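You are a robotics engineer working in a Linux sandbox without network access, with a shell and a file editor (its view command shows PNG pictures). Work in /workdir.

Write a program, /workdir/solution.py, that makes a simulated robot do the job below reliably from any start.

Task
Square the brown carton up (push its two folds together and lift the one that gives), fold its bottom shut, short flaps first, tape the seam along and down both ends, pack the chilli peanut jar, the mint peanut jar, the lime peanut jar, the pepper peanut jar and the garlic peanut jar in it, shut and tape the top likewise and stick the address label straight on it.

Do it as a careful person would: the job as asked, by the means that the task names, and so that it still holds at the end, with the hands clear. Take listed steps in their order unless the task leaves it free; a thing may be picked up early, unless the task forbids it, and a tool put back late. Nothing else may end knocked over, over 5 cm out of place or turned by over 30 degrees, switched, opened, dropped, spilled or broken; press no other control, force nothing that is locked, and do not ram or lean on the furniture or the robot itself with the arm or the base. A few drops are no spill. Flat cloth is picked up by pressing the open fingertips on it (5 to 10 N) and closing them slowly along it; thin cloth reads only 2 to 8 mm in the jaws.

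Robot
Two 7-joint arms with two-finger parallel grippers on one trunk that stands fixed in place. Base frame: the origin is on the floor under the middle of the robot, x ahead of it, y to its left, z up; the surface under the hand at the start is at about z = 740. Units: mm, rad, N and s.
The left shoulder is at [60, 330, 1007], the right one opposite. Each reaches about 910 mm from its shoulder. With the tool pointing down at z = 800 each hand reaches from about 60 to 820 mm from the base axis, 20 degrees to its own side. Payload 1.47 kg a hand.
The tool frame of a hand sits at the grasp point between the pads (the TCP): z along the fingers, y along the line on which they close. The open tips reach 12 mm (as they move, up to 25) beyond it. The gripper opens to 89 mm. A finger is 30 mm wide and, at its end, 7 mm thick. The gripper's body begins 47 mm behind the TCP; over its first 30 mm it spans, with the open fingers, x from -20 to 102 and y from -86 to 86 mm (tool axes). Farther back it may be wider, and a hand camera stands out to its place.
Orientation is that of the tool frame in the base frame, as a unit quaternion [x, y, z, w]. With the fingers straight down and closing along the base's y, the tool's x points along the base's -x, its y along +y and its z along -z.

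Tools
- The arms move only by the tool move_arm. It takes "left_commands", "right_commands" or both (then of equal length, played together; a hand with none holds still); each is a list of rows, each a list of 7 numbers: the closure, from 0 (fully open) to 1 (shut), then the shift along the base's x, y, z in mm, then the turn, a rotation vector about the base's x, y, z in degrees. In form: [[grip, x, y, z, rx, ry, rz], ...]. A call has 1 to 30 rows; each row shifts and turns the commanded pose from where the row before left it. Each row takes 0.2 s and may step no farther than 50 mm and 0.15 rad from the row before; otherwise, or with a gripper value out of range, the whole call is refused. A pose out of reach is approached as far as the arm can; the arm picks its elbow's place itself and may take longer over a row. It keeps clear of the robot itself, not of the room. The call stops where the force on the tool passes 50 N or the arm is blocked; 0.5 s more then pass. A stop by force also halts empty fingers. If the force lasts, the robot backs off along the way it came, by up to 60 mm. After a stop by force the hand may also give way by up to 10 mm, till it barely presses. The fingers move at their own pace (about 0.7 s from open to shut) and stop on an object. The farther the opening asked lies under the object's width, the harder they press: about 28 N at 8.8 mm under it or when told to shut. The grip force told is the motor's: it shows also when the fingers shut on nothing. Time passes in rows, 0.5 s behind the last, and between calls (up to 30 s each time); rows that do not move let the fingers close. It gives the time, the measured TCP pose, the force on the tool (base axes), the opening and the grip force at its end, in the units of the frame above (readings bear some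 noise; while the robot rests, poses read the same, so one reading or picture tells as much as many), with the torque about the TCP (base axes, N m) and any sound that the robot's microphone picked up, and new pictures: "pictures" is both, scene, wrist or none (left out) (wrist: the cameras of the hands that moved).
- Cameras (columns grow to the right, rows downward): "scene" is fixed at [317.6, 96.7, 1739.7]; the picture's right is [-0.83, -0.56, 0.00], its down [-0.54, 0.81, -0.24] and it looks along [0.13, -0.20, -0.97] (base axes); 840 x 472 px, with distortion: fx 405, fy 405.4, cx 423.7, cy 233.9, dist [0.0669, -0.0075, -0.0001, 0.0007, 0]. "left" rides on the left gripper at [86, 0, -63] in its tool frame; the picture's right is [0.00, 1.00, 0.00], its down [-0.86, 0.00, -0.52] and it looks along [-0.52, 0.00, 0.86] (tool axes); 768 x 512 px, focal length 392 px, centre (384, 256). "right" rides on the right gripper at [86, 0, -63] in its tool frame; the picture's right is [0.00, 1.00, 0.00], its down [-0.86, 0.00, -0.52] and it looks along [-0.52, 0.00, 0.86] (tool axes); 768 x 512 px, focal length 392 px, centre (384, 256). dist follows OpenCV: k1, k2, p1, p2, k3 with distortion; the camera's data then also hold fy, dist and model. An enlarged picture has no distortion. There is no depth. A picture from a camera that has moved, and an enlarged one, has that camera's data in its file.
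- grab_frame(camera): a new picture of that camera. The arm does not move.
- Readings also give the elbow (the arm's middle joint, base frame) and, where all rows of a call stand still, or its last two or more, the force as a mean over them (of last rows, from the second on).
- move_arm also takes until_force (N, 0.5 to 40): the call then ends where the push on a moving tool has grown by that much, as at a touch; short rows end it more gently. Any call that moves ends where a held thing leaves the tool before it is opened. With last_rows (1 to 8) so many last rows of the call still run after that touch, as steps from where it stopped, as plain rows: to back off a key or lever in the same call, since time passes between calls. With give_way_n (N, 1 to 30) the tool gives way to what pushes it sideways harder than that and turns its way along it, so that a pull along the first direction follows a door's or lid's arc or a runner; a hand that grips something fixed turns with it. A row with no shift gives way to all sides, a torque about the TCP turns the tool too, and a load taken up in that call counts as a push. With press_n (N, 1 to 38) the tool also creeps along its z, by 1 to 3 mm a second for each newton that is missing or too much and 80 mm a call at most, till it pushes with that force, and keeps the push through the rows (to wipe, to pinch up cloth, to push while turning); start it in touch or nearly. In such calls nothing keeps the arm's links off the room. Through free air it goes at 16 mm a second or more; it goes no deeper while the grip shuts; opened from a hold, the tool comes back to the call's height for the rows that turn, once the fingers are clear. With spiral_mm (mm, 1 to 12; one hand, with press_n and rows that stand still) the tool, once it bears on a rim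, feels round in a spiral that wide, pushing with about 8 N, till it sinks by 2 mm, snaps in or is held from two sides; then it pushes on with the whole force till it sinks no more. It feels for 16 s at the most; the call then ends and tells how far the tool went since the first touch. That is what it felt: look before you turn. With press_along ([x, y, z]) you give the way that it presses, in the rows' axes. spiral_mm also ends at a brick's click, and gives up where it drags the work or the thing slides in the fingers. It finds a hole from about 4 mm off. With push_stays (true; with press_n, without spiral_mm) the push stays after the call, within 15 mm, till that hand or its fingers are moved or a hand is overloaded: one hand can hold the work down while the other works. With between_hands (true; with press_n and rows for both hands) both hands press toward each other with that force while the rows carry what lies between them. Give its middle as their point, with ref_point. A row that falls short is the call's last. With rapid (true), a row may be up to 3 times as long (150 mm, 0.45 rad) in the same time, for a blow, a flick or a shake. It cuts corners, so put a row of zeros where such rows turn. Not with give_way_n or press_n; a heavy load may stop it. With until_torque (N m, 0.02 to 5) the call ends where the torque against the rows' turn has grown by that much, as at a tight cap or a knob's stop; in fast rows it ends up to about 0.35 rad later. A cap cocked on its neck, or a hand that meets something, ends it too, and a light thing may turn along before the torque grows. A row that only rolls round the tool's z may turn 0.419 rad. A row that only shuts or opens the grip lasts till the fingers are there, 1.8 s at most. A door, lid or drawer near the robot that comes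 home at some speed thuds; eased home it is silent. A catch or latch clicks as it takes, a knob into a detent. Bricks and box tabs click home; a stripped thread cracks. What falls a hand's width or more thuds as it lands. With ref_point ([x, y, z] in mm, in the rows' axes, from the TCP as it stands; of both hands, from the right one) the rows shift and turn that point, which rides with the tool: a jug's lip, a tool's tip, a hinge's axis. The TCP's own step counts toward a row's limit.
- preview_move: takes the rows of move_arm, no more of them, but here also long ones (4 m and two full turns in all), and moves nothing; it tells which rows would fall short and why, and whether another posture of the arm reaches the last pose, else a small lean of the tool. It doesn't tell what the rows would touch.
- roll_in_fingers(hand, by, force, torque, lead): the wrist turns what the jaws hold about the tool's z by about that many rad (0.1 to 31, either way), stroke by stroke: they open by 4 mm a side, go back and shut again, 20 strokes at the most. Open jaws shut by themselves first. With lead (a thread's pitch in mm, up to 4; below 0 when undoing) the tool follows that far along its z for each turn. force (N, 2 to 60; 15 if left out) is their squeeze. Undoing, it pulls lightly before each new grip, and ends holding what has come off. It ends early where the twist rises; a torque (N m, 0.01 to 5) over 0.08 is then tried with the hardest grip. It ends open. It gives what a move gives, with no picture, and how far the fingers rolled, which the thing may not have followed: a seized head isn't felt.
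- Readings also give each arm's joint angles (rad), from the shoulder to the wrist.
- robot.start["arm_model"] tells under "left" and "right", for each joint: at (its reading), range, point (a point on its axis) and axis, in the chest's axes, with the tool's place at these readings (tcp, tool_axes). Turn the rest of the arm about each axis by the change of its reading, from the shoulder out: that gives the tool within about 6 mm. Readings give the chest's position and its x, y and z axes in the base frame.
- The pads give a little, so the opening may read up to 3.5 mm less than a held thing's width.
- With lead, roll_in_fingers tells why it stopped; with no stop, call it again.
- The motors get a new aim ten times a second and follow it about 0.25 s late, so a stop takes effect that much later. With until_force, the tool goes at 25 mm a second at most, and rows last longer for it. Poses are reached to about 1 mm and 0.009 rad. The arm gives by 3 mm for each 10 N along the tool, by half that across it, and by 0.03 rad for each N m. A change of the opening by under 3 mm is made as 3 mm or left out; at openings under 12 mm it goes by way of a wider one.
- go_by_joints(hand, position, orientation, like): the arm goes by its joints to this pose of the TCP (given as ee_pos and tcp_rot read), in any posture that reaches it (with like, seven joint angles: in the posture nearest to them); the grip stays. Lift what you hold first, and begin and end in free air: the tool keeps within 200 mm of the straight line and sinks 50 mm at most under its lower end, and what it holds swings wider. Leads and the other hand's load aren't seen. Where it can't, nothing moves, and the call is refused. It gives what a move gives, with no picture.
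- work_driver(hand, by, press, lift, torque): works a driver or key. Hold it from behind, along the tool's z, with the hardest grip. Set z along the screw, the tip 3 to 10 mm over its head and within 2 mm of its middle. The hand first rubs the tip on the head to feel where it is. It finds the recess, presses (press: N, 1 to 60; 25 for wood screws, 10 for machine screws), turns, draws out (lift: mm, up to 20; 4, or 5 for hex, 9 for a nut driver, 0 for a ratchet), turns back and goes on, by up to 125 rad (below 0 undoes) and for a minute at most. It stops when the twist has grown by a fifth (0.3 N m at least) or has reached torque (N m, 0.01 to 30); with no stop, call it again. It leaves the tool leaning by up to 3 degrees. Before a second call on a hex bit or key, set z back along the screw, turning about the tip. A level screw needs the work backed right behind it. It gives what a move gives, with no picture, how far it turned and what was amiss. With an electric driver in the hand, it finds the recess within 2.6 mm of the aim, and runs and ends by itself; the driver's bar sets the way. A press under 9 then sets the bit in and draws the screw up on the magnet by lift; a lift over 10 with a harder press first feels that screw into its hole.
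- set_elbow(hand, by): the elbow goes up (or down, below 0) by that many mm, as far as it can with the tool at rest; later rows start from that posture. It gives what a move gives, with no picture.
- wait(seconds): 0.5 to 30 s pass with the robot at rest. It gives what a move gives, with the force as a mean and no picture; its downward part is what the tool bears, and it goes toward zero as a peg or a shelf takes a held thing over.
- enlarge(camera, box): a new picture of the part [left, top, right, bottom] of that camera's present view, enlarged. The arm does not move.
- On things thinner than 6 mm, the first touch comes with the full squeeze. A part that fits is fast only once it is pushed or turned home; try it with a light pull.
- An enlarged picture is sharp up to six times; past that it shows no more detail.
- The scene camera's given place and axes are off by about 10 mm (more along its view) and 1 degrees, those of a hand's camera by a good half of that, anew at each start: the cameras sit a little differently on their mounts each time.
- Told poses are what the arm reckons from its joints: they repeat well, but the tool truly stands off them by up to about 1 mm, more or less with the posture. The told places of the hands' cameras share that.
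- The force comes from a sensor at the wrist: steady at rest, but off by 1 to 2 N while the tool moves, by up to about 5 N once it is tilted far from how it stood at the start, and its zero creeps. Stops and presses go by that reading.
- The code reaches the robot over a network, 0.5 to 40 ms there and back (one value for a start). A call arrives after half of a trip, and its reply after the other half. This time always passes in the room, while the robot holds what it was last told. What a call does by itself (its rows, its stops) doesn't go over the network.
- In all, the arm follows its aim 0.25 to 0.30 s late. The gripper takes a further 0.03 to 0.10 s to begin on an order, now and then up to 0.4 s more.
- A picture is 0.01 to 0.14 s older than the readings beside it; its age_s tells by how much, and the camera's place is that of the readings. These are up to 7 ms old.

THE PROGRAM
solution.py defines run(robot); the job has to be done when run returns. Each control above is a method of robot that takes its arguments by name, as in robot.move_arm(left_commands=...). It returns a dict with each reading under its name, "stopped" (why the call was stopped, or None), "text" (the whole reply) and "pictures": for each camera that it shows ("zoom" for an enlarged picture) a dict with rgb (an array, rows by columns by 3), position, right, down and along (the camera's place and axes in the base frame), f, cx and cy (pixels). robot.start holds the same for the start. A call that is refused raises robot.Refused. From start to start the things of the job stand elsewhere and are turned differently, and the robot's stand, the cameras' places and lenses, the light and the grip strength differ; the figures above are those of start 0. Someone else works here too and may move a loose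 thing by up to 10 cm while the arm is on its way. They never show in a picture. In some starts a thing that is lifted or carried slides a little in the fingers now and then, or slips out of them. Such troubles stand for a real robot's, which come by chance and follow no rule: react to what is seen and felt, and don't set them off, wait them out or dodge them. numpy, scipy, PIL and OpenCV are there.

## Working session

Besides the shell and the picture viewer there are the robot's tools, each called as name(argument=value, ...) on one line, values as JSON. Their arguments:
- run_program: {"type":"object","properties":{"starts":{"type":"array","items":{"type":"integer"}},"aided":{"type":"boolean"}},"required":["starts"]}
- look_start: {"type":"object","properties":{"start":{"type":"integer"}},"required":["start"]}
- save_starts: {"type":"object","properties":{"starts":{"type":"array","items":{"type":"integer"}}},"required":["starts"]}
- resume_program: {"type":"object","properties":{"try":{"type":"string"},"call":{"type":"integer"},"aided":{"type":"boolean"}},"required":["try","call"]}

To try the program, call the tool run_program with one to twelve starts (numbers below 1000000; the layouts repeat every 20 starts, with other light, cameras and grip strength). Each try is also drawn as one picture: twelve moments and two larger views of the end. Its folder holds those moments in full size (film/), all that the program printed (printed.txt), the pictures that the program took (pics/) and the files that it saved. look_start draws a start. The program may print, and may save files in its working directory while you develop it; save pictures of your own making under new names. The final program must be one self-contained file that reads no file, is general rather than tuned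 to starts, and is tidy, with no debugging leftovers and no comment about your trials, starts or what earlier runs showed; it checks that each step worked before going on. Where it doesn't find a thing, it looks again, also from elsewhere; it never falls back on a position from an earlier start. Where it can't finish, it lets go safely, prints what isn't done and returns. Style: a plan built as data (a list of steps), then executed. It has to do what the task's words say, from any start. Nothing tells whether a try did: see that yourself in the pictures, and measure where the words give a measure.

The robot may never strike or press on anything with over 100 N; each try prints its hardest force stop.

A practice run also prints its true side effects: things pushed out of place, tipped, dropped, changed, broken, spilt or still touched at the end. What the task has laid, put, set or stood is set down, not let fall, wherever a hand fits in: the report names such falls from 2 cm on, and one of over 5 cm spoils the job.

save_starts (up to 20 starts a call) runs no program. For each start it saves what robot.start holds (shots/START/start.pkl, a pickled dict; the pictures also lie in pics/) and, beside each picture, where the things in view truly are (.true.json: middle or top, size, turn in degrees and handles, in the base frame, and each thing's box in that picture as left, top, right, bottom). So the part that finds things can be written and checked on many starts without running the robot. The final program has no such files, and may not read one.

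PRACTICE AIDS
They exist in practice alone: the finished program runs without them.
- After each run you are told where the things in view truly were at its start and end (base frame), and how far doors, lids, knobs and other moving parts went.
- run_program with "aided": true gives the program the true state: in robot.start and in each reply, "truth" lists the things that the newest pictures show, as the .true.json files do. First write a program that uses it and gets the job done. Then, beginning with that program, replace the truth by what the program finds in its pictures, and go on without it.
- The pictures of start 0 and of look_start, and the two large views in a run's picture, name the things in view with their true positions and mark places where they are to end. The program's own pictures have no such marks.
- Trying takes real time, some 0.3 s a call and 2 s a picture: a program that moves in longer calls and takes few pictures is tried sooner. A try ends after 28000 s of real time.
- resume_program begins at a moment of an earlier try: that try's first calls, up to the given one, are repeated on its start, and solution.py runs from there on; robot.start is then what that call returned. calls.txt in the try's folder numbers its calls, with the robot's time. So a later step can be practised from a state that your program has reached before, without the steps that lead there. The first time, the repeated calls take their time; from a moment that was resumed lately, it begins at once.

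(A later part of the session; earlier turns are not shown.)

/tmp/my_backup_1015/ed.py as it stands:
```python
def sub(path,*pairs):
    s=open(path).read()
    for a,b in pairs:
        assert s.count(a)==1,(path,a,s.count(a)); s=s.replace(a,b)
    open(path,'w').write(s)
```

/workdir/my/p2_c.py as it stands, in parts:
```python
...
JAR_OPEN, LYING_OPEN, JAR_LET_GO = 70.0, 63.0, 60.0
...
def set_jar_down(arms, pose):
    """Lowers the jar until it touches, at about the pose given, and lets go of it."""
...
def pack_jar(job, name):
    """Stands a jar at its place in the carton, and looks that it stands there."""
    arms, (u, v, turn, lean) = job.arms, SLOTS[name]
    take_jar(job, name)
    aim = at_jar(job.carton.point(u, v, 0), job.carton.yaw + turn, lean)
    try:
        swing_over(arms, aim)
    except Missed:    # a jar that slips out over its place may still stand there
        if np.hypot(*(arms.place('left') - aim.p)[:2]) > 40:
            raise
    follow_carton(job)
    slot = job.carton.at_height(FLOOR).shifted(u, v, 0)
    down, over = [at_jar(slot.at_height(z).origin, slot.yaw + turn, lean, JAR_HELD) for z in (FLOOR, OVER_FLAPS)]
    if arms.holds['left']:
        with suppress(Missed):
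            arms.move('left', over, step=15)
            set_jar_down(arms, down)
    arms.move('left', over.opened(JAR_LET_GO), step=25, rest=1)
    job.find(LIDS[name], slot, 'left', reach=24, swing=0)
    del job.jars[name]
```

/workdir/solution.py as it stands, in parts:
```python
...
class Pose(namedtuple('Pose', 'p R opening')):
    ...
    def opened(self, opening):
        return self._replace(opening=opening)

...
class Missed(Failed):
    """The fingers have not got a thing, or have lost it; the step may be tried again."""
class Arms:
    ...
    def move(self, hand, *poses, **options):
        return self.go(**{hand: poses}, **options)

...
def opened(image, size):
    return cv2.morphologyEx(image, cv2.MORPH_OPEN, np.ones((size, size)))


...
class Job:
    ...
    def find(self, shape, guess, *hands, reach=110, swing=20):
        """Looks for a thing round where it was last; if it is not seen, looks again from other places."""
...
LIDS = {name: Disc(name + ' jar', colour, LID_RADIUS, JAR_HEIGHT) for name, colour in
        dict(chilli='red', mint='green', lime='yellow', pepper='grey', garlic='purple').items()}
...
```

```bash
cd /workdir; cat my/p3_plan.py; cat my/final.py
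```

```text
# ---------------------------------------------------------------- the plan

Step = namedtuple('Step', 'goal action arguments tries', defaults=((), 1))


def shut_and_tape(side, leg):
    """The steps that shut one side. The tape reaches down each end by the leg; the top's stays above the middle."""
    return [Step('square the carton for shutting its ' + side, carry_carton, (WORK,)),
            Step('fold its %s shut' % side, fold_flaps),
            Step('take the tape gun', take_gun, tries=3),
            Step('tape its ' + side, tape_seam, (leg,), tries=3),
            Step('put the tape gun back', put_gun_back),
            Step('check the tape on its ' + side, check_tape, (leg,), tries=3)]


PLAN = [
    Step('find the things', survey),
    Step('open the flat carton', open_carton, tries=3),
    Step('stand it bottom up', stand_carton),
    *shut_and_tape('bottom', 50),
    Step('turn it over', turn_over),
    Step('draw it near the jars', carry_carton, (PACK,)),
    Step('make room for packing', watch_carton),
    *[Step('pack the %s peanut jar' % name, pack_jar, (name,), tries=4) for name in SLOTS],
    *shut_and_tape('top', 38),
    Step('peel the address label off its feeder', take_label, tries=3),
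    Step('stick it on the carton', stick_label),
    Step('rub it down', rub_label),
]


def perform(job, step):
    for left in range(step.tries, 0, -1):
        try:
            return step.action(job, *step.arguments)
        except Missed as trouble:
            if left == 1:
                raise
            print('Trying again: %s.' % trouble)


def let_go(job):
    """Sets down what the hands hold, opens them and lifts them clear."""
    arms = job.arms

    def return_gun(hand):
        if arms.holds[hand] == GUN.name:
            with suppress(OutOfReach):
                arms.rise(hand, job.carton.origin[2] + 230)
            put_gun_back(job)

    def set_down(hand):
        if arms.holds[hand]:
            down = {h: [pose.at_height(TABLE + 30)] for h, pose in arms.aim.items() if arms.holds[h]}
            arms.go(**down, step=5, until_force=4)

    def open_fingers(hand):
        arms.release(hand, arms.opening(hand) + 12)

    def lift(hand):
        aside = arms.aim[hand].shifted(V(0, 15 if hand == 'left' else -15, 0))
        arms.move(hand, aside, aside.shifted(120 * UP), step=10, until_force=8)

    for action, hand in product((return_gun, set_down, open_fingers, lift), HANDS):
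        with suppress(Failed, job.robot.Refused):
            action(hand)


def run(robot):
    job = Job(robot)
    for k, step in enumerate(PLAN):
        try:
            perform(job, step)
        except (Failed, robot.Refused) as trouble:
            print('Stopped: %s.' % trouble)
            let_go(job)
            print('Not done: %s.' % '; '.join(later.goal for later in PLAN[k:]))
            return
    print('The carton is packed, taped and labelled.')
"""builds the final solution.py, without the development lines"""
import glob,re
parts=[open(f).read().strip('\n') for f in sorted(glob.glob('/workdir/my/p[0-3]_*.py'))]
s='\n\n\n'.join(parts)+'\n'
s=''.join(l for l in s.splitlines(True) if not l.rstrip().endswith('#dev') and not re.match(r'\s*(show|snap|joints|peek)\(',l))
s=s.replace(' and not DRY','').replace(' or DRY','')
assert 'DRY' not in s
compile(s,'solution.py','exec'); open('/workdir/solution.py','w').write(s); print(len(s.splitlines()),'lines')
```

```bash
cd /workdir; cat my/p0_core.py
```

```text
"""Squares up a flat carton, tapes its bottom, packs five jars, tapes its top and labels it.

The job is the list PLAN at the end of this file. Lengths are in mm, forces in N and angles in degrees,
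except for joint angles. In the standing carton's axes, u runs along the seam, away from the robot, and v to its left.
"""
import re
from collections import namedtuple
from contextlib import suppress
from itertools import combinations, product

import cv2
import numpy as np
from scipy.ndimage import map_coordinates
from scipy.optimize import least_squares, minimize
from scipy.spatial.transform import Rotation

# ---------------------------------------------------------------- geometry

HANDS = ('left', 'right')
JAWS = 89.0
WRIST = 255.0    # how far the wrist lies behind the TCP
SHOULDERS = {'left': (60, 330, 1007), 'right': (60, -330, 1007)}


def V(*a):
    return np.array(a, float)


def unit(a):
    return np.asarray(a, float) / np.linalg.norm(a)


def sin(a):
    return np.sin(np.radians(a))


def cos(a):
    return np.cos(np.radians(a))


def rx(a):
    return Rotation.from_euler('x', a, degrees=True).as_matrix()


def ry(a):
    return Rotation.from_euler('y', a, degrees=True).as_matrix()


def rz(a):
    return Rotation.from_euler('z', a, degrees=True).as_matrix()


def wrap(a, period=360):
    return (a + period / 2) % period - period / 2


def turn_between(A, B):
    return Rotation.from_matrix(B @ A.T).as_rotvec()


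def bearing(hand, p):
    """The direction of a place from a shoulder; the hand's camera can face up to 167 degrees either side of it."""
    x, y, _ = p - SHOULDERS[hand]
    return np.degrees(np.arctan2(y, x))


def stretch(hand, p):
    """How far out from a shoulder a place lies."""
    return np.hypot(*(p - SHOULDERS[hand])[:2])


def tips(opening):
    """How far the fingertips reach beyond the TCP."""
    return 12 + 12.5 * np.sqrt(max(0, 1 - (opening / JAWS) ** 2))


def hand_outline(pose):
    """Points on the fingers, the gripper's body and its camera."""
    y, z = pose.opening / 2, tips(pose.opening)
    boxes = [((-25, 25), (-52, 52), (-130, -47)), ((75, 110), (-20, 20), (-100, -58)),
             ((-55, -28), (-20, 20), (-120, -82))]
    for s in (1, -1):
        boxes.append(((-15, 15), (s * y, s * (y + 12)), (z - 45, z)))
        boxes += [((-12, 12), (s * y, s * (y + out)), (-70, front)) for out, front in ((18, -20), (31, -34), (45, -48))]
    points = [point for spans in boxes for point in product(*[np.linspace(a, b, 5) for a, b in spans])]
    return pose.p + points @ pose.R.T


UP = V(0, 0, 1)
DOWN = np.diag([-1.0, 1.0, -1.0])    # fingers down, camera toward -x
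ACROSS = rz(90) @ DOWN               # fingers down, camera toward -y
AHEAD = rz(180) @ DOWN               # fingers down, camera toward +x


class Pose(namedtuple('Pose', 'p R opening')):
    """A hand's place, orientation and opening."""

    def shifted(self, d):
        return self._replace(p=self.p + d)

    def opened(self, opening):
        return self._replace(opening=opening)

    def at_height(self, z):
        return self._replace(p=V(*self.p[:2], z))

    def facing(self):
        """The direction in which the camera stands out."""
        return np.degrees(np.arctan2(self.R[1, 0], self.R[0, 0]))

    def wrist(self):
        return self.p - WRIST * self.R[:, 2]

    def toward(self, other, t):
        R = Rotation.from_rotvec(turn_between(self.R, other.R) * t).as_matrix() @ self.R
        return Pose(self.p + (other.p - self.p) * t, R, self.opening + (other.opening - self.opening) * t)


class Frame:
    """A level frame: its origin and its yaw (degrees) in the base frame."""

    def __init__(self, origin, yaw):
        self.origin, self.yaw, self.R = V(*origin), yaw, rz(yaw)

    def point(self, *p):
        return self.origin + self.R @ V(*p)

    def local(self, p):
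        return (np.asarray(p) - self.origin) @ self.R

    def shifted(self, *d):
        return Frame(self.point(*d), self.yaw)

    def at_height(self, z):
        return Frame((*self.origin[:2], z), self.yaw)

    def toward(self, other, t):
        return Frame(self.origin + (other.origin - self.origin) * t, self.yaw + (other.yaw - self.yaw) * t)

    def near(self, other, distance, turn=180):
        return np.linalg.norm(self.origin - other.origin) <= distance and abs(wrap(self.yaw - other.yaw)) <= turn

    def hand(self, p, R, opening=0, part=None):
        """The pose that puts a part of the tool (the middle of the fingertips, if none is named) at p."""
        part = (0, 0, tips(opening)) if part is None else part
        return Pose(self.point(*p) - self.R @ R @ V(*part), self.R @ R, opening)


# ---------------------------------------------------------------- moving

class Failed(Exception):
    """A step could not be finished."""


class OutOfReach(Failed):
    """A hand could only go part of the way."""


class Unseen(Failed):
    """A thing is not near where it was."""


class Missed(Failed):
    """The fingers have not got a thing, or have lost it; the step may be tried again."""


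class Arms:
    """Keeps the commanded poses and turns lists of poses into rows."""

    def __init__(self, robot):
        self.robot, self.reply = robot, robot.start
        self.aim = {h: Pose(self.place(h), self.axes(h), self.opening(h)) for h in HANDS}
        self.zero = {h: np.zeros(3) for h in HANDS}
        self.holds = {h: None for h in HANDS}
        self.heard = ''

    def place(self, hand):
        return V(*self.reply[hand + '_ee_pos'])

    def axes(self, hand):
        return Rotation.from_quat(self.reply[hand + '_tcp_rot']).as_matrix()

    def opening(self, hand):
        return self.reply[hand + '_grip_width']

    def force(self, hand):
        return V(*self.reply.get(hand + '_mean force', self.reply[hand + '_contact_force'])) - self.zero[hand]

    def take(self, reply):
        self.reply = reply
        self.heard += ' ' + (reply.get('heard') or '')

    def adopt(self, *hands):
        """Takes the measured poses as the commanded ones."""
        for h in hands:
            self.aim[h] = Pose(self.place(h), self.axes(h), self.aim[h].opening)

    def tare(self, *hands):
        """Zeroes the force and the tracking error of hands that stand free."""
        self.take(self.robot.wait(seconds=0.5))
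        self.adopt(*hands)
        for h in hands:
            self.zero[h] = self.zero[h] + self.force(h)

    def spell_out(self, ways, step, turn):
        """The hands' ways as equally long lists of poses, one for each row."""
        track = {h: [self.aim[h]] for h in ways}
        for k in range(max(map(len, ways.values()))):
            legs = {h: (track[h][-1], way[min(k, len(way) - 1)]) for h, way in ways.items()}
            rows = max(max(np.linalg.norm(b.p - a.p) / step, np.degrees(np.linalg.norm(turn_between(a.R, b.R))) / turn)
                       for a, b in legs.values())
            rows = max(1, int(np.ceil(rows)))
            for h, (a, b) in legs.items():
                track[h] += [a.toward(b, (i + 1) / rows) for i in range(rows)]
        return {h: poses[1:] for h, poses in track.items()}

    def rows(self, hand, poses):
        return [np.r_[np.clip(1 - b.opening / JAWS, 0, 1), b.p - a.p, np.degrees(turn_between(a.R, b.R))].tolist()
                for a, b in zip([self.aim[hand]] + poses, poses)]

    def go(self, left=None, right=None, step=45, turn=8, rest=0, **options):
        """Moves through lists of poses. Returns True if a touch that was asked for ended the move."""
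        ways = {h: list(way) + [way[-1]] * rest for h, way in zip(HANDS, (left, right)) if way}
        track = self.spell_out(ways, step, turn) if ways else {}
        while any(track.values()):
            before = dict(self.aim)
            commands = {h + '_commands': self.rows(h, poses[:30]) for h, poses in track.items()}
            self.take(self.robot.move_arm(**commands, **options))
            stopped = self.reply['stopped'] or ''
            row = re.search(r'row (\d+)', stopped)
            done = int(row.group(1)) if row else 30
            for h, poses in track.items():
                self.aim[h] = poses[:done][-1]
            if not stopped and 'out of reach' not in self.reply['text']:
                track = {h: poses[30:] for h, poses in track.items()}
                continue
            self.adopt(*HANDS)
            if 'as much as was asked' in stopped:
                idle = {h: [before[h]] for h in HANDS if h not in track}
                if any(np.linalg.norm(way[0].p - self.aim[h].p) > 2 for h, way in idle.items()):
                    self.go(**idle, step=4)
                return True
            if 'held thing left' not in stopped:
                raise Failed(stopped) if stopped else OutOfReach('a pose is out of reach')
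            hand = 'left' if 'left hand' in stopped else 'right'
            self.check_hold(hand)
            track = self.spell_out({h: track[h][done - 1:] if h in track else [before[h]] for h in HANDS}, step, turn)
        return False

    def check_hold(self, hand):
        """Called when something is felt to leave a hand; that only matters if the hand was meant to hold it."""
        lost, self.holds[hand] = self.holds[hand], None
        if lost:
            raise Missed('the %s has slipped out of the fingers' % lost)

    def move(self, hand, *poses, **options):
        return self.go(**{hand: poses}, **options)

    def shift(self, hand, d, **options):
        return self.move(hand, self.aim[hand].shifted(d), **options)

    def rise(self, hand, z):
        if self.aim[hand].p[2] < z:
            self.shift(hand, (z - self.aim[hand].p[2]) * UP, step=30)

    def set_jaws(self, hand, opening):
        self.move(hand, self.aim[hand].opened(opening))

    def grasp(self, hand, name, width, opening=0):
        """Closes the fingers on a thing; if they do not stop at its width, opens them and draws back."""
        before = self.aim[hand]
        self.set_jaws(hand, opening)
        if abs(self.opening(hand) - width) > 2.2 and not DRY:
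            self.move(hand, before)
            self.shift(hand, 90 * UP, step=20)
            raise Missed('the %s is not between the fingers' % name)
        self.holds[hand] = name

    def release(self, hand, opening):
        self.holds[hand] = None
        self.set_jaws(hand, opening)

    def pose_at(self, hand, angles):
        """Where the joint angles put the hand."""
        start = self.robot.start
        model, chest = start['arm_model'][hand], np.array(start['chest axes']).T
        p, R = V(*model['tcp']), np.array(model['tool_axes']).T
        turns = Rotation.from_rotvec(np.array(model['axis']) * (angles - model['at'])[:, None]).as_matrix()
        for point, turn in zip(model['point'][::-1], turns[::-1]):
            p, R = point + turn @ (p - point), turn @ R
        return Pose(start['chest position'] + chest @ p, chest @ R, self.aim[hand].opening)

    def angles_for(self, hand, pose, posture):
        """The joint angles that give the pose, with the upper arm turned as in the posture given."""
        def miss(angles):
            there = self.pose_at(hand, angles)
            return np.r_[(there.p - pose.p) / 300, turn_between(pose.R, there.R),
                         (angles - posture) * (0.002, 0.002, 0.03, 0.002, 0.002, 0.002, 0.002)]

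        return least_squares(miss, posture, bounds=np.array(self.robot.start['arm_model'][hand]['range']).T).x

    def swing(self, hand, pose, posture, halvings=2):
        """Goes by the joints, through free air, into a posture like the one given; if refused, in two halves."""
        like = self.angles_for(hand, pose, posture)
        try:
            self.take(self.robot.go_by_joints(hand=hand, position=pose.p.tolist(), like=like.tolist(),
                                              orientation=Rotation.from_matrix(pose.R).as_quat().tolist()))
        except self.robot.Refused as refusal:
            print('   refused', refusal, np.round(like, 2).tolist())  #dev
            if not halvings:
                raise Failed(str(refusal)) from None
            between = (like + self.reply[hand + '_joint angles']) / 2
            midway = self.pose_at(hand, between)._replace(p=(self.place(hand) + pose.p) / 2)
            self.swing(hand, midway, between, halvings - 1)
            self.swing(hand, pose, like, halvings - 1)
            return
        self.adopt(hand)
        if self.reply['stopped']:
            if 'held thing left' in self.reply['stopped']:
                self.check_hold(hand)
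            raise Failed(self.reply['stopped'])

    def free_elbow(self, hand):
        """Raises an elbow that leans in toward the trunk."""
        if abs(self.reply[hand + '_elbow'][1]) < abs(SHOULDERS[hand][1]) - 60:
            self.take(self.robot.set_elbow(hand=hand, by=100))
            self.tare(hand)

    def press(self, hand, way, force, tries=4):
        """Corrects the commanded pose along a direction until the hand pushes that way with the force given."""
        for _ in range(tries):
            missing = force + self.force(hand) @ way
            if abs(missing) < 0.15 * force:
                return
            self.shift(hand, way * np.clip(missing * 0.4, -6, 6), step=4, rest=2)

    def bear_down(self, hand, most, force):
        """Lowers a hand, by so many mm at most, until it touches, and presses there."""
        self.tare(hand)
        if not self.shift(hand, -most * UP, step=3, until_force=3) and not DRY:
            raise Failed('the %s hand meets nothing' % hand)
        self.press(hand, -UP, force)
```

```bash
cd /workdir; cat my/p1_eyes.py; cat my/ver.py; ls runs | tail -30
```

```text
# ---------------------------------------------------------------- seeing

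# Each colour as margins that are all positive for it; from log red/green, log blue/green and log brightness.
COLOURS = {
    'brown': lambda r, b, light: [(r - b - 0.21) / 0.15, (r + 0.08) / 0.1, (0.67 - r) / 0.1],
    'brown or red': lambda r, b, light: [(r - b - 0.21) / 0.15, (r + 0.08) / 0.1],
    'peanut': lambda r, b, light: [(r - b - 0.21) / 0.15, (0.45 - abs(r + b + 0.1)) / 0.12],
    'red': lambda r, b, light: [(r - 1.2 * abs(b) - 0.15) / 0.12, (0.35 - abs(b)) / 0.12],
    'green': lambda r, b, light: [(-0.42 - r - b) / 0.15, (-0.13 - r) / 0.1, (-0.07 - b) / 0.1],
    'yellow': lambda r, b, light: [(-0.82 - b) / 0.25, (0.33 - r) / 0.07],
    'purple': lambda r, b, light: [(r - 0.19) / 0.12, (b - 0.33) / 0.15],
    'dark': lambda r, b, light: [(-0.4 - light) / 0.3, (0.2 - np.hypot(r, b)) / 0.08],
    'grey': lambda r, b, light: [(0.25 - light) / 0.2, (0.22 - np.hypot(r, b)) / 0.08],
    'white': lambda r, b, light: [(light - 0.05) / 0.2, (0.22 - np.hypot(r, b)) / 0.08],
}


def opened(image, size):
    return cv2.morphologyEx(image, cv2.MORPH_OPEN, np.ones((size, size)))


def closed(image, size):
    return cv2.morphologyEx(image, cv2.MORPH_CLOSE, np.ones((size, size)))


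class View:
    """A picture of a hand's camera, corrected for the camera's offset on its mount and for its colour cast."""

    def __init__(self, picture, mount, cast=0, rows=None):
        axes = np.stack([picture[k] for k in ('right', 'down', 'along')], 1)
        self.rgb, self.f, self.middle = picture['rgb'][:rows], picture['f'], V(picture['cx'], picture['cy']) - 0.5
        self.place = picture['position'] + axes @ mount[:3]
        self.axes = axes @ Rotation.from_rotvec(mount[3:], degrees=True).as_matrix()
        self.logs = np.log(cv2.GaussianBlur(self.rgb.astype(np.float32), (0, 0), 0.8) + 6) - np.float32(cast)
        self.maps = {}

    def rays(self, pixels):
        rays = np.c_[(pixels - self.middle) / self.f, np.ones(len(pixels))] @ self.axes.T
        return rays / np.linalg.norm(rays, axis=1, keepdims=True)

    def pixels(self, points):
        """Where the points appear that lie ahead of the camera."""
        seen = (points - self.place) @ self.axes
        seen = seen[seen[:, 2] > 20]
        return self.middle + self.f * seen[:, :2] / seen[:, 2:]

    def plan(self, image, corner, size):
        """A level square of an image as seen from above, a pixel for each mm."""
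        lens = V((self.f, 0, self.middle[0]), (0, self.f, self.middle[1]), (0, 0, 1))
        warp = lens @ self.axes.T @ np.c_[np.eye(3, 2), corner - self.place]
        return cv2.warpPerspective(image, warp, (size, size), flags=cv2.WARP_INVERSE_MAP | cv2.INTER_LINEAR,
                                   borderMode=cv2.BORDER_REPLICATE)

    def trace(self, image, guess, reach, swing):
        """The level line near a frame's x axis along which an image is brightest, as a frame, and the mean there."""
        line = np.linspace(-100, 100, 60)[:, None] * V(1, 0, 0)

        def mean(frame):
            return map_coordinates(image, self.pixels(frame.origin + line @ frame.R.T).T[::-1], order=1).mean()

        best = max((Frame(guess.point(0, v, 0), guess.yaw + yaw) for v in np.arange(-reach, reach, 0.5)
                    for yaw in np.arange(-swing, swing, 0.25)), key=mean)
        return best, mean(best)

    def likeness(self, colour):
        """For each pixel, 1 if it has the colour and -1 if not. A 'mottled' colour takes in fine detail too."""
        if colour.startswith('mottled'):
            detail = np.clip(((closed(self.logs, 11) - opened(self.logs, 11)).max(2) - 0.22) / 0.1, -1, 1)
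            return opened(closed(np.maximum(detail, self.likeness(colour.split()[1])), 25), 25)
        if colour not in self.maps:
            r, g, b = self.logs.transpose(2, 0, 1)
            like = np.clip(np.min(COLOURS[colour](r - g, b - g, g - np.median(g)), 0), -1, 1)
            if colour == 'dark':    # leave out thin lines, and the fingers, which reach in from the lower edge
                like = opened(like, 7)
                blobs = cv2.connectedComponents((like > 0).astype(np.uint8))[1]
                like[np.isin(blobs, blobs[-1]) & (blobs > 0)] = -1
            self.maps[colour] = like
        return self.maps[colour]

    def sums(self, colour, blur):
        """The likeness summed along the rows; with a blur, only its steps count."""
        if (colour, blur) not in self.maps:
            like = self.likeness(colour)
            steps = like - cv2.GaussianBlur(like, (0, 0), blur) if blur else like
            self.maps[colour, blur] = np.pad(np.cumsum(steps, 1), ((0, 0), (1, 0)))
        return self.maps[colour, blur]

    def cover(self, points, colour, blur=0):
        """The likeness summed over the outline of a convex body, and the outline's area in the picture."""
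        pixels, (rows, columns) = self.pixels(points), self.rgb.shape[:2]
        if len(pixels) < 3:
            return np.zeros(2)
        hull = pixels[cv2.convexHull(pixels.astype(np.float32), returnPoints=False)[:, 0]]
        hull = np.roll(hull, -hull[:, 1].argmin(), 0)
        top, lowest = hull[0, 1], hull[:, 1].argmax()
        y = np.arange(max(0, round(top)), min(rows, round(hull[lowest, 1]) + 1))
        share = np.minimum(y + 0.5, hull[lowest, 1]) - np.maximum(y - 0.5, top)
        sums, ends = self.sums(colour, blur), []
        for side in (hull[:lowest + 1], np.vstack([hull[:1], hull[:lowest - 1:-1]])):
            x = np.clip(np.interp(y, side[:, 1], side[:, 0]) + 0.5, 0, columns - 1e-3)
            k = x.astype(int)
            ends.append(np.stack([sums[y, k] + (x - k) * (sums[y, k + 1] - sums[y, k]), x]))
        return (ends[0] - ends[1]) @ share


CAMERA, CAMERA_TILT = V(86, 0, -63), 31                # in the tool's axes
OPEN_TIPS = V((15, -49.4, 12.2), (15, 49.4, 12.2))     # the edges of the open fingertips that face the camera
ABOVE_FINGERS = 300                                    # so many rows of a picture show no finger


def fingers(pictures):
    """The pixels of each open finger: the fingers are what stays dark in all pictures."""
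    grey = np.max([p['rgb'].mean(2) for p in pictures], 0)
    blobs = cv2.connectedComponents((grey < 1.6 * np.percentile(grey[-100:], 10)).astype(np.uint8))[1]
    return [blobs == np.bincount(side[side > 0]).argmax() for side in np.split(blobs[-1], 2)]


def tip_of(finger):
    rows, columns = np.nonzero(finger)
    top = np.sort(rows)[10]
    return V(columns[rows == top + 1].mean(), top - 0.5)


def colour_cast(pictures):
    """How far the colour of the grey fingers is from grey."""
    grey = np.any(fingers(pictures), 0)
    logs = np.log(np.mean([p['rgb'][grey] for p in pictures], (0, 1)) + 6)
    return logs - logs[1]


def calibrate(pictures, hand):
    """A camera's offset on its mount (mm, degrees), from pictures of which the last was taken at the pose given.

    With the right offset the rays to matched features meet, and the fingertips appear where they are.
    """
    sift = cv2.SIFT_create(1500, contrastThreshold=0.02)
    features = [sift.detectAndCompute(cv2.cvtColor(p['rgb'], cv2.COLOR_RGB2GRAY), None) for p in pictures]
    pairs = []
    for i, j in combinations(range(len(pictures)), 2):
        (spots, marks), (other_spots, other_marks) = features[i], features[j]
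        matches = np.array([(spots[a.queryIdx].pt, other_spots[a.trainIdx].pt)
                            for a, b in cv2.BFMatcher().knnMatch(marks, other_marks, k=2)
                            if a.distance < 0.7 * b.distance]).reshape(-1, 2, 2) - 0.25
        pairs.append((i, j, matches[np.linalg.norm(matches[:, 0] - matches[:, 1], axis=1) > 8]))
    seen_tips = V(*map(tip_of, fingers(pictures)))

    def misses(mount):
        views, found = [View(p, mount) for p in pictures], [mount / (6, 6, 6, 0.6, 0.6, 0.6) * 0.3]
        found.append(np.tile((views[-1].pixels(hand.p + OPEN_TIPS @ hand.R.T) - seen_tips).ravel(), 25) / 2)
        for i, j, matches in pairs:
            base = unit(views[j].place - views[i].place)
            a, b = views[i].rays(matches[:, 0]), views[j].rays(matches[:, 1])
            spread = np.hypot(np.linalg.norm(np.cross(base, a), axis=1), np.linalg.norm(np.cross(base, b), axis=1))
            found.append(views[i].f * np.cross(a, b) @ base / spread)
        return np.concatenate(found)

    mount = np.zeros(6)
    for scale in (30, 8, 2, 0.7):
        mount = least_squares(misses, mount, loss='cauchy', f_scale=scale, x_scale=(6, 6, 6, 0.6, 0.6, 0.6)).x
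    print('   mount', np.round(mount, 2).tolist(), int((np.abs(misses(mount)) < 1).sum()), np.round(misses(mount)[6:10] * 2, 1))  #dev
    return mount


def box(x, y, z, n=2):
    """Points on the edges of a box."""
    points = np.stack(np.meshgrid(*[np.linspace(*span, n) for span in (x, y)], z), -1).reshape(-1, 3)
    return points[np.isin(points[:, 0], x) | np.isin(points[:, 1], y)]


def drum(x, y, radius, z):
    return V(*[(x + radius * cos(a), y + radius * sin(a), h) for a in range(0, 360, 15) for h in z])


class Shape(namedtuple('Shape', 'name parts grain least_fit', defaults=(0.25,))):
    """A thing made of convex parts (colour, points); grain is the step of a search for it, in mm."""

    def locate(self, views, guess, reach, swing):
        """Searches round a guess, by reach (mm) and swing (degrees). Returns the best frame and its fit, up to 1."""
        radius = max(np.hypot(*points.T[:2]).max() for _, points in self.parts)
        per_mm = np.degrees(1 / radius) if swing else 0

        def frame(x):
            return Frame(guess.origin + (x[0], x[1], 0), guess.yaw + x[2] * per_mm)

        def covers(x, blur):
            f = frame(x)
            return V(*[sum(view.cover(f.origin + points @ f.R.T, colour, blur) for view in views)
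                       for colour, points in self.parts])

        def steps(span):
            return np.linspace(-span, span, 2 * int(np.ceil(span / self.grain)) + 1)

        grid = product(steps(reach), steps(reach), steps(swing / per_mm if swing else 0))
        x = V(*max(grid, key=lambda x: covers(x, 50)[:, 0].sum()))
        for blur, size in ((20, self.grain / 2), (5, 1.5)):
            x = minimize(lambda x: -covers(x, blur)[:, 0].sum(), x, method='Nelder-Mead',
                         options=dict(initial_simplex=x + size * np.eye(4, 3), xatol=0.1, fatol=np.inf)).x
        likeness, area = covers(x, 0).T
        return frame(x), (likeness / (area + 50)).min()


class Disc(namedtuple('Disc', 'name colour radius height')):
    """A thing known by its round, level top."""

    least_fit = 0.47

    def locate(self, views, guess, reach, swing):
        """Searches a plan view for a ring of edges round the colour. Returns the best frame and its fit, up to 1."""
        y, x = np.mgrid[-30:31, -30:31]
        ring = np.exp(-(np.hypot(x, y) - self.radius) ** 2 / 1.5)
        ring = ring * np.exp(2j * np.arctan2(y, x)) / ring.sum()
        inside = np.hypot(x, y) < self.radius - 3
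        corner, size = guess.origin + (-reach - 30, -reach - 30, self.height), int(2 * reach + 61)
        fits = []
        for view in views:
            plan = view.plan(view.logs, corner, size)
            slope = cv2.Sobel(plan, -1, 1, 0) + 1j * cv2.Sobel(plan, -1, 0, 1)
            edges = (slope ** 2).sum(2) / ((np.abs(slope) ** 2).sum(2) + 0.15)
            roundness = cv2.filter2D(edges.real, -1, ring.real) + cv2.filter2D(edges.imag, -1, ring.imag)
            colour = cv2.filter2D(view.plan(view.likeness(self.colour), corner, size), -1, inside / inside.sum())
            fits.append(roundness * np.clip(colour + 0.4, 0, 1))
        fit = np.mean(np.sort(fits, 0)[-2:], 0)[30:-30, 30:-30]
        row, column = np.unravel_index(fit.argmax(), fit.shape)
        return Frame(guess.origin + (column - reach, row - reach, 0), guess.yaw), fit.max()


def fittest(finds):
    return max(finds, key=lambda find: find[1])


def nodded(pose, target):
    """The pose, turned about the line on which the fingers close so that its camera looks toward the target."""
    x, _, z = (target - pose.p) @ pose.R - CAMERA
    return pose._replace(R=pose.R @ ry(np.clip(np.degrees(np.arctan2(x, z)) + CAMERA_TILT, -40, 40)))


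def eye_on(target, distance, yaw, pitch):
    """The pose from which a hand's camera looks at the target, along the yaw and by the pitch off the vertical."""
    R = rz(yaw) @ ry(CAMERA_TILT - pitch) @ DOWN
    return Pose(target - R @ (CAMERA + distance * V(-sin(CAMERA_TILT), 0, cos(CAMERA_TILT))), R, 0)


class Job:
    """The robot, and what is known of the things."""

    def __init__(self, robot):
        self.robot, self.arms = robot, Arms(robot)
        self.mounts, self.casts, self.jars = {}, {}, {}
        self.carton = self.label = None
        self.gun = self.gun_home = None    # where the gun is known to lie, and where it belongs
        self.skew = 0                      # how the left hand is turned against the label

    def look(self, *hands, rows=None):
        pictures = {h: self.robot.grab_frame(camera=h)['pictures'][h] for h in hands}
        return [View(picture, self.mounts[h], self.casts[h], rows) for h, picture in pictures.items()]

    def find(self, shape, guess, *hands, reach=110, swing=20):
        """Looks for a thing round where it was last; if it is not seen, looks again from other places."""
        home = {h: self.arms.aim[h] for h in hands}
        for shift in (None, (0, 0, 70), (-50, 0, 120), (50, 0, 120)):
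            if shift:
                elsewhere = {h: [nodded(pose.shifted(V(*shift)), guess.origin)] for h, pose in home.items()}
                with suppress(OutOfReach):
                    self.arms.go(**elsewhere, rest=1)
            frame, fit = shape.locate(self.look(*hands), guess, reach, swing)
            if fit > shape.least_fit:
                return frame
        raise Unseen('the %s is not to be seen' % shape.name)

    def close_in(self, shape, frame, ways, eyes=None, **search):
        """Takes the hands up to a thing, until it is still seen where they went. ways(frame) gives their poses."""
        for _ in range(5):
            track = ways(frame)
            self.arms.go(**track, step=30, rest=1)
            self.arms.tare(*track)
            aimed, frame = frame, self.find(shape, frame, *(eyes or track), **search)
            if frame.near(aimed, 7, 4):
                return frame
        raise Failed('the %s does not stay in one place' % shape.name)
"""montage for each run: bottom legs, jars, top legs, label"""
import sys,glob,os,cv2,numpy as np
rows=[]
for d in sys.argv[1:]:
    pics={int(os.path.basename(f).split('_')[0]):f for f in glob.glob(d+'/pics/*.png') if int(os.path.basename(f).split('_')[0])>60}
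    ns=sorted(pics)
    quads=[n for n in ns if all(n+k in pics for k in range(4)) and [pics[n+k][-6] for k in range(4)]==list('fhfh')]
    pairs=[n for n in ns if n+1 in pics and 'left' in pics[n] and 'right' in pics[n+1]]
    # last quad of each side
    gaps=np.diff(quads); k=int(np.argmax(gaps)); q1,q2first,q2=quads[k],quads[k+1],quads[-1]
    jar=[n for n in pairs if n<q2first-20][-1]
    ims=[]
    for n,crop in ((q1+2,(130,640,60,400)),(q1+3,(130,640,60,400)),(jar+1,(84,684,0,400)),(q2+2,(130,640,60,400)),(q2+3,(130,640,60,400)),(ns[-1],(84,684,0,400))):
        im=cv2.imread(pics[n])[crop[2]:crop[3],crop[0]:crop[1]]
        im=cv2.resize(im,(300,200),interpolation=cv2.INTER_AREA)
        if n==jar+1: im=(255*(im/255.)**0.6).astype(np.uint8)
        cv2.putText(im,'%s %d'%(d.split('start')[-1],n),(4,14),0,0.45,(0,255,255),1); ims.append(im)
    rows.append(np.hstack(ims))
cv2.imwrite('my/a.png',np.vstack(rows))
116_start131
116_start132
116_start136
117_start130
118_start130
119_start130
120_start130
121_start124
121_start127
122_start127
123_start127
124_start127
125_start127
126_start127
127_start127
128_start208
129_start208
130_start208
131_start140
131_start141
131_start142
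131_start143
131_start144
131_start145
131_start146
131_start147
131_start148
131_start149
132_start144
133_start144
```

```bash
cd /workdir; python3 - <<'E'
exec(open('/workdir/my/ed.py').read())
sub('my/p2_c.py',("""    if arms.holds['left']:
        with suppress(Missed):
            arms.move('left', over, step=15)
            set_jar_down(arms, down)
    arms.move('left', over.opened(JAR_LET_GO), step=25, rest=1)
    job.find(LIDS[name], slot, 'left', reach=24, swing=0)
    del job.jars[name]""","""    if arms.holds['left']:
        with suppress(Missed):
            arms.move('left', over, step=15)
            set_jar_down(arms, down)
    arms.move('left', over.opened(JAR_LET_GO), step=25, rest=1)
    try:
        job.find(LIDS[name], slot, 'left', reach=24, swing=0)
    except Unseen:
        raise Missed('the %s jar does not stand at its place in the carton' % name) from None
    del job.jars[name]"""))
E
python3 my/final.py; awk 'length>120' solution.py; grep -nE "FORCE_|#dev|truth|show\(|DRY" solution.py; python3 -m pyflakes solution.py 2>/dev/null; python3 my/ver.py runs/131_start140 runs/131_start141 runs/131_start142 runs/131_start143 runs/131_start146
```

```text
1821 lines
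```

View /workdir/my/a.png

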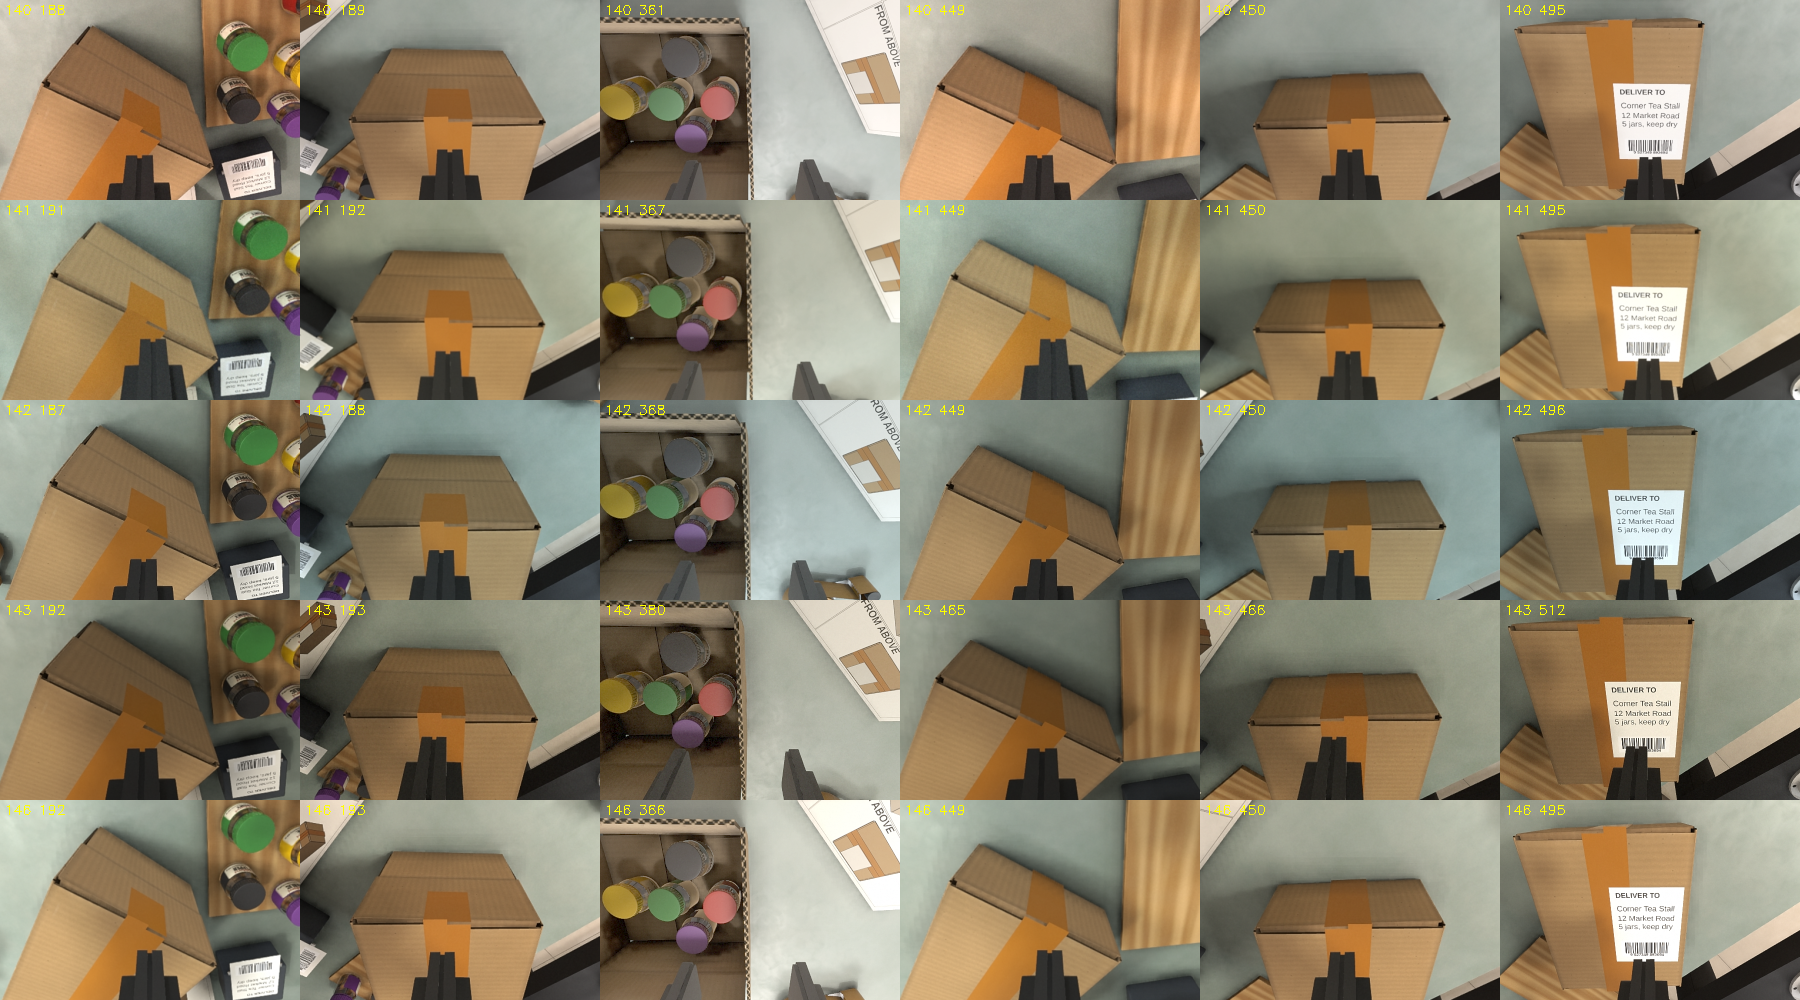

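```bash
cd /workdir; cp solution.py my/solution_134.txt
```

```text
(no output)
```

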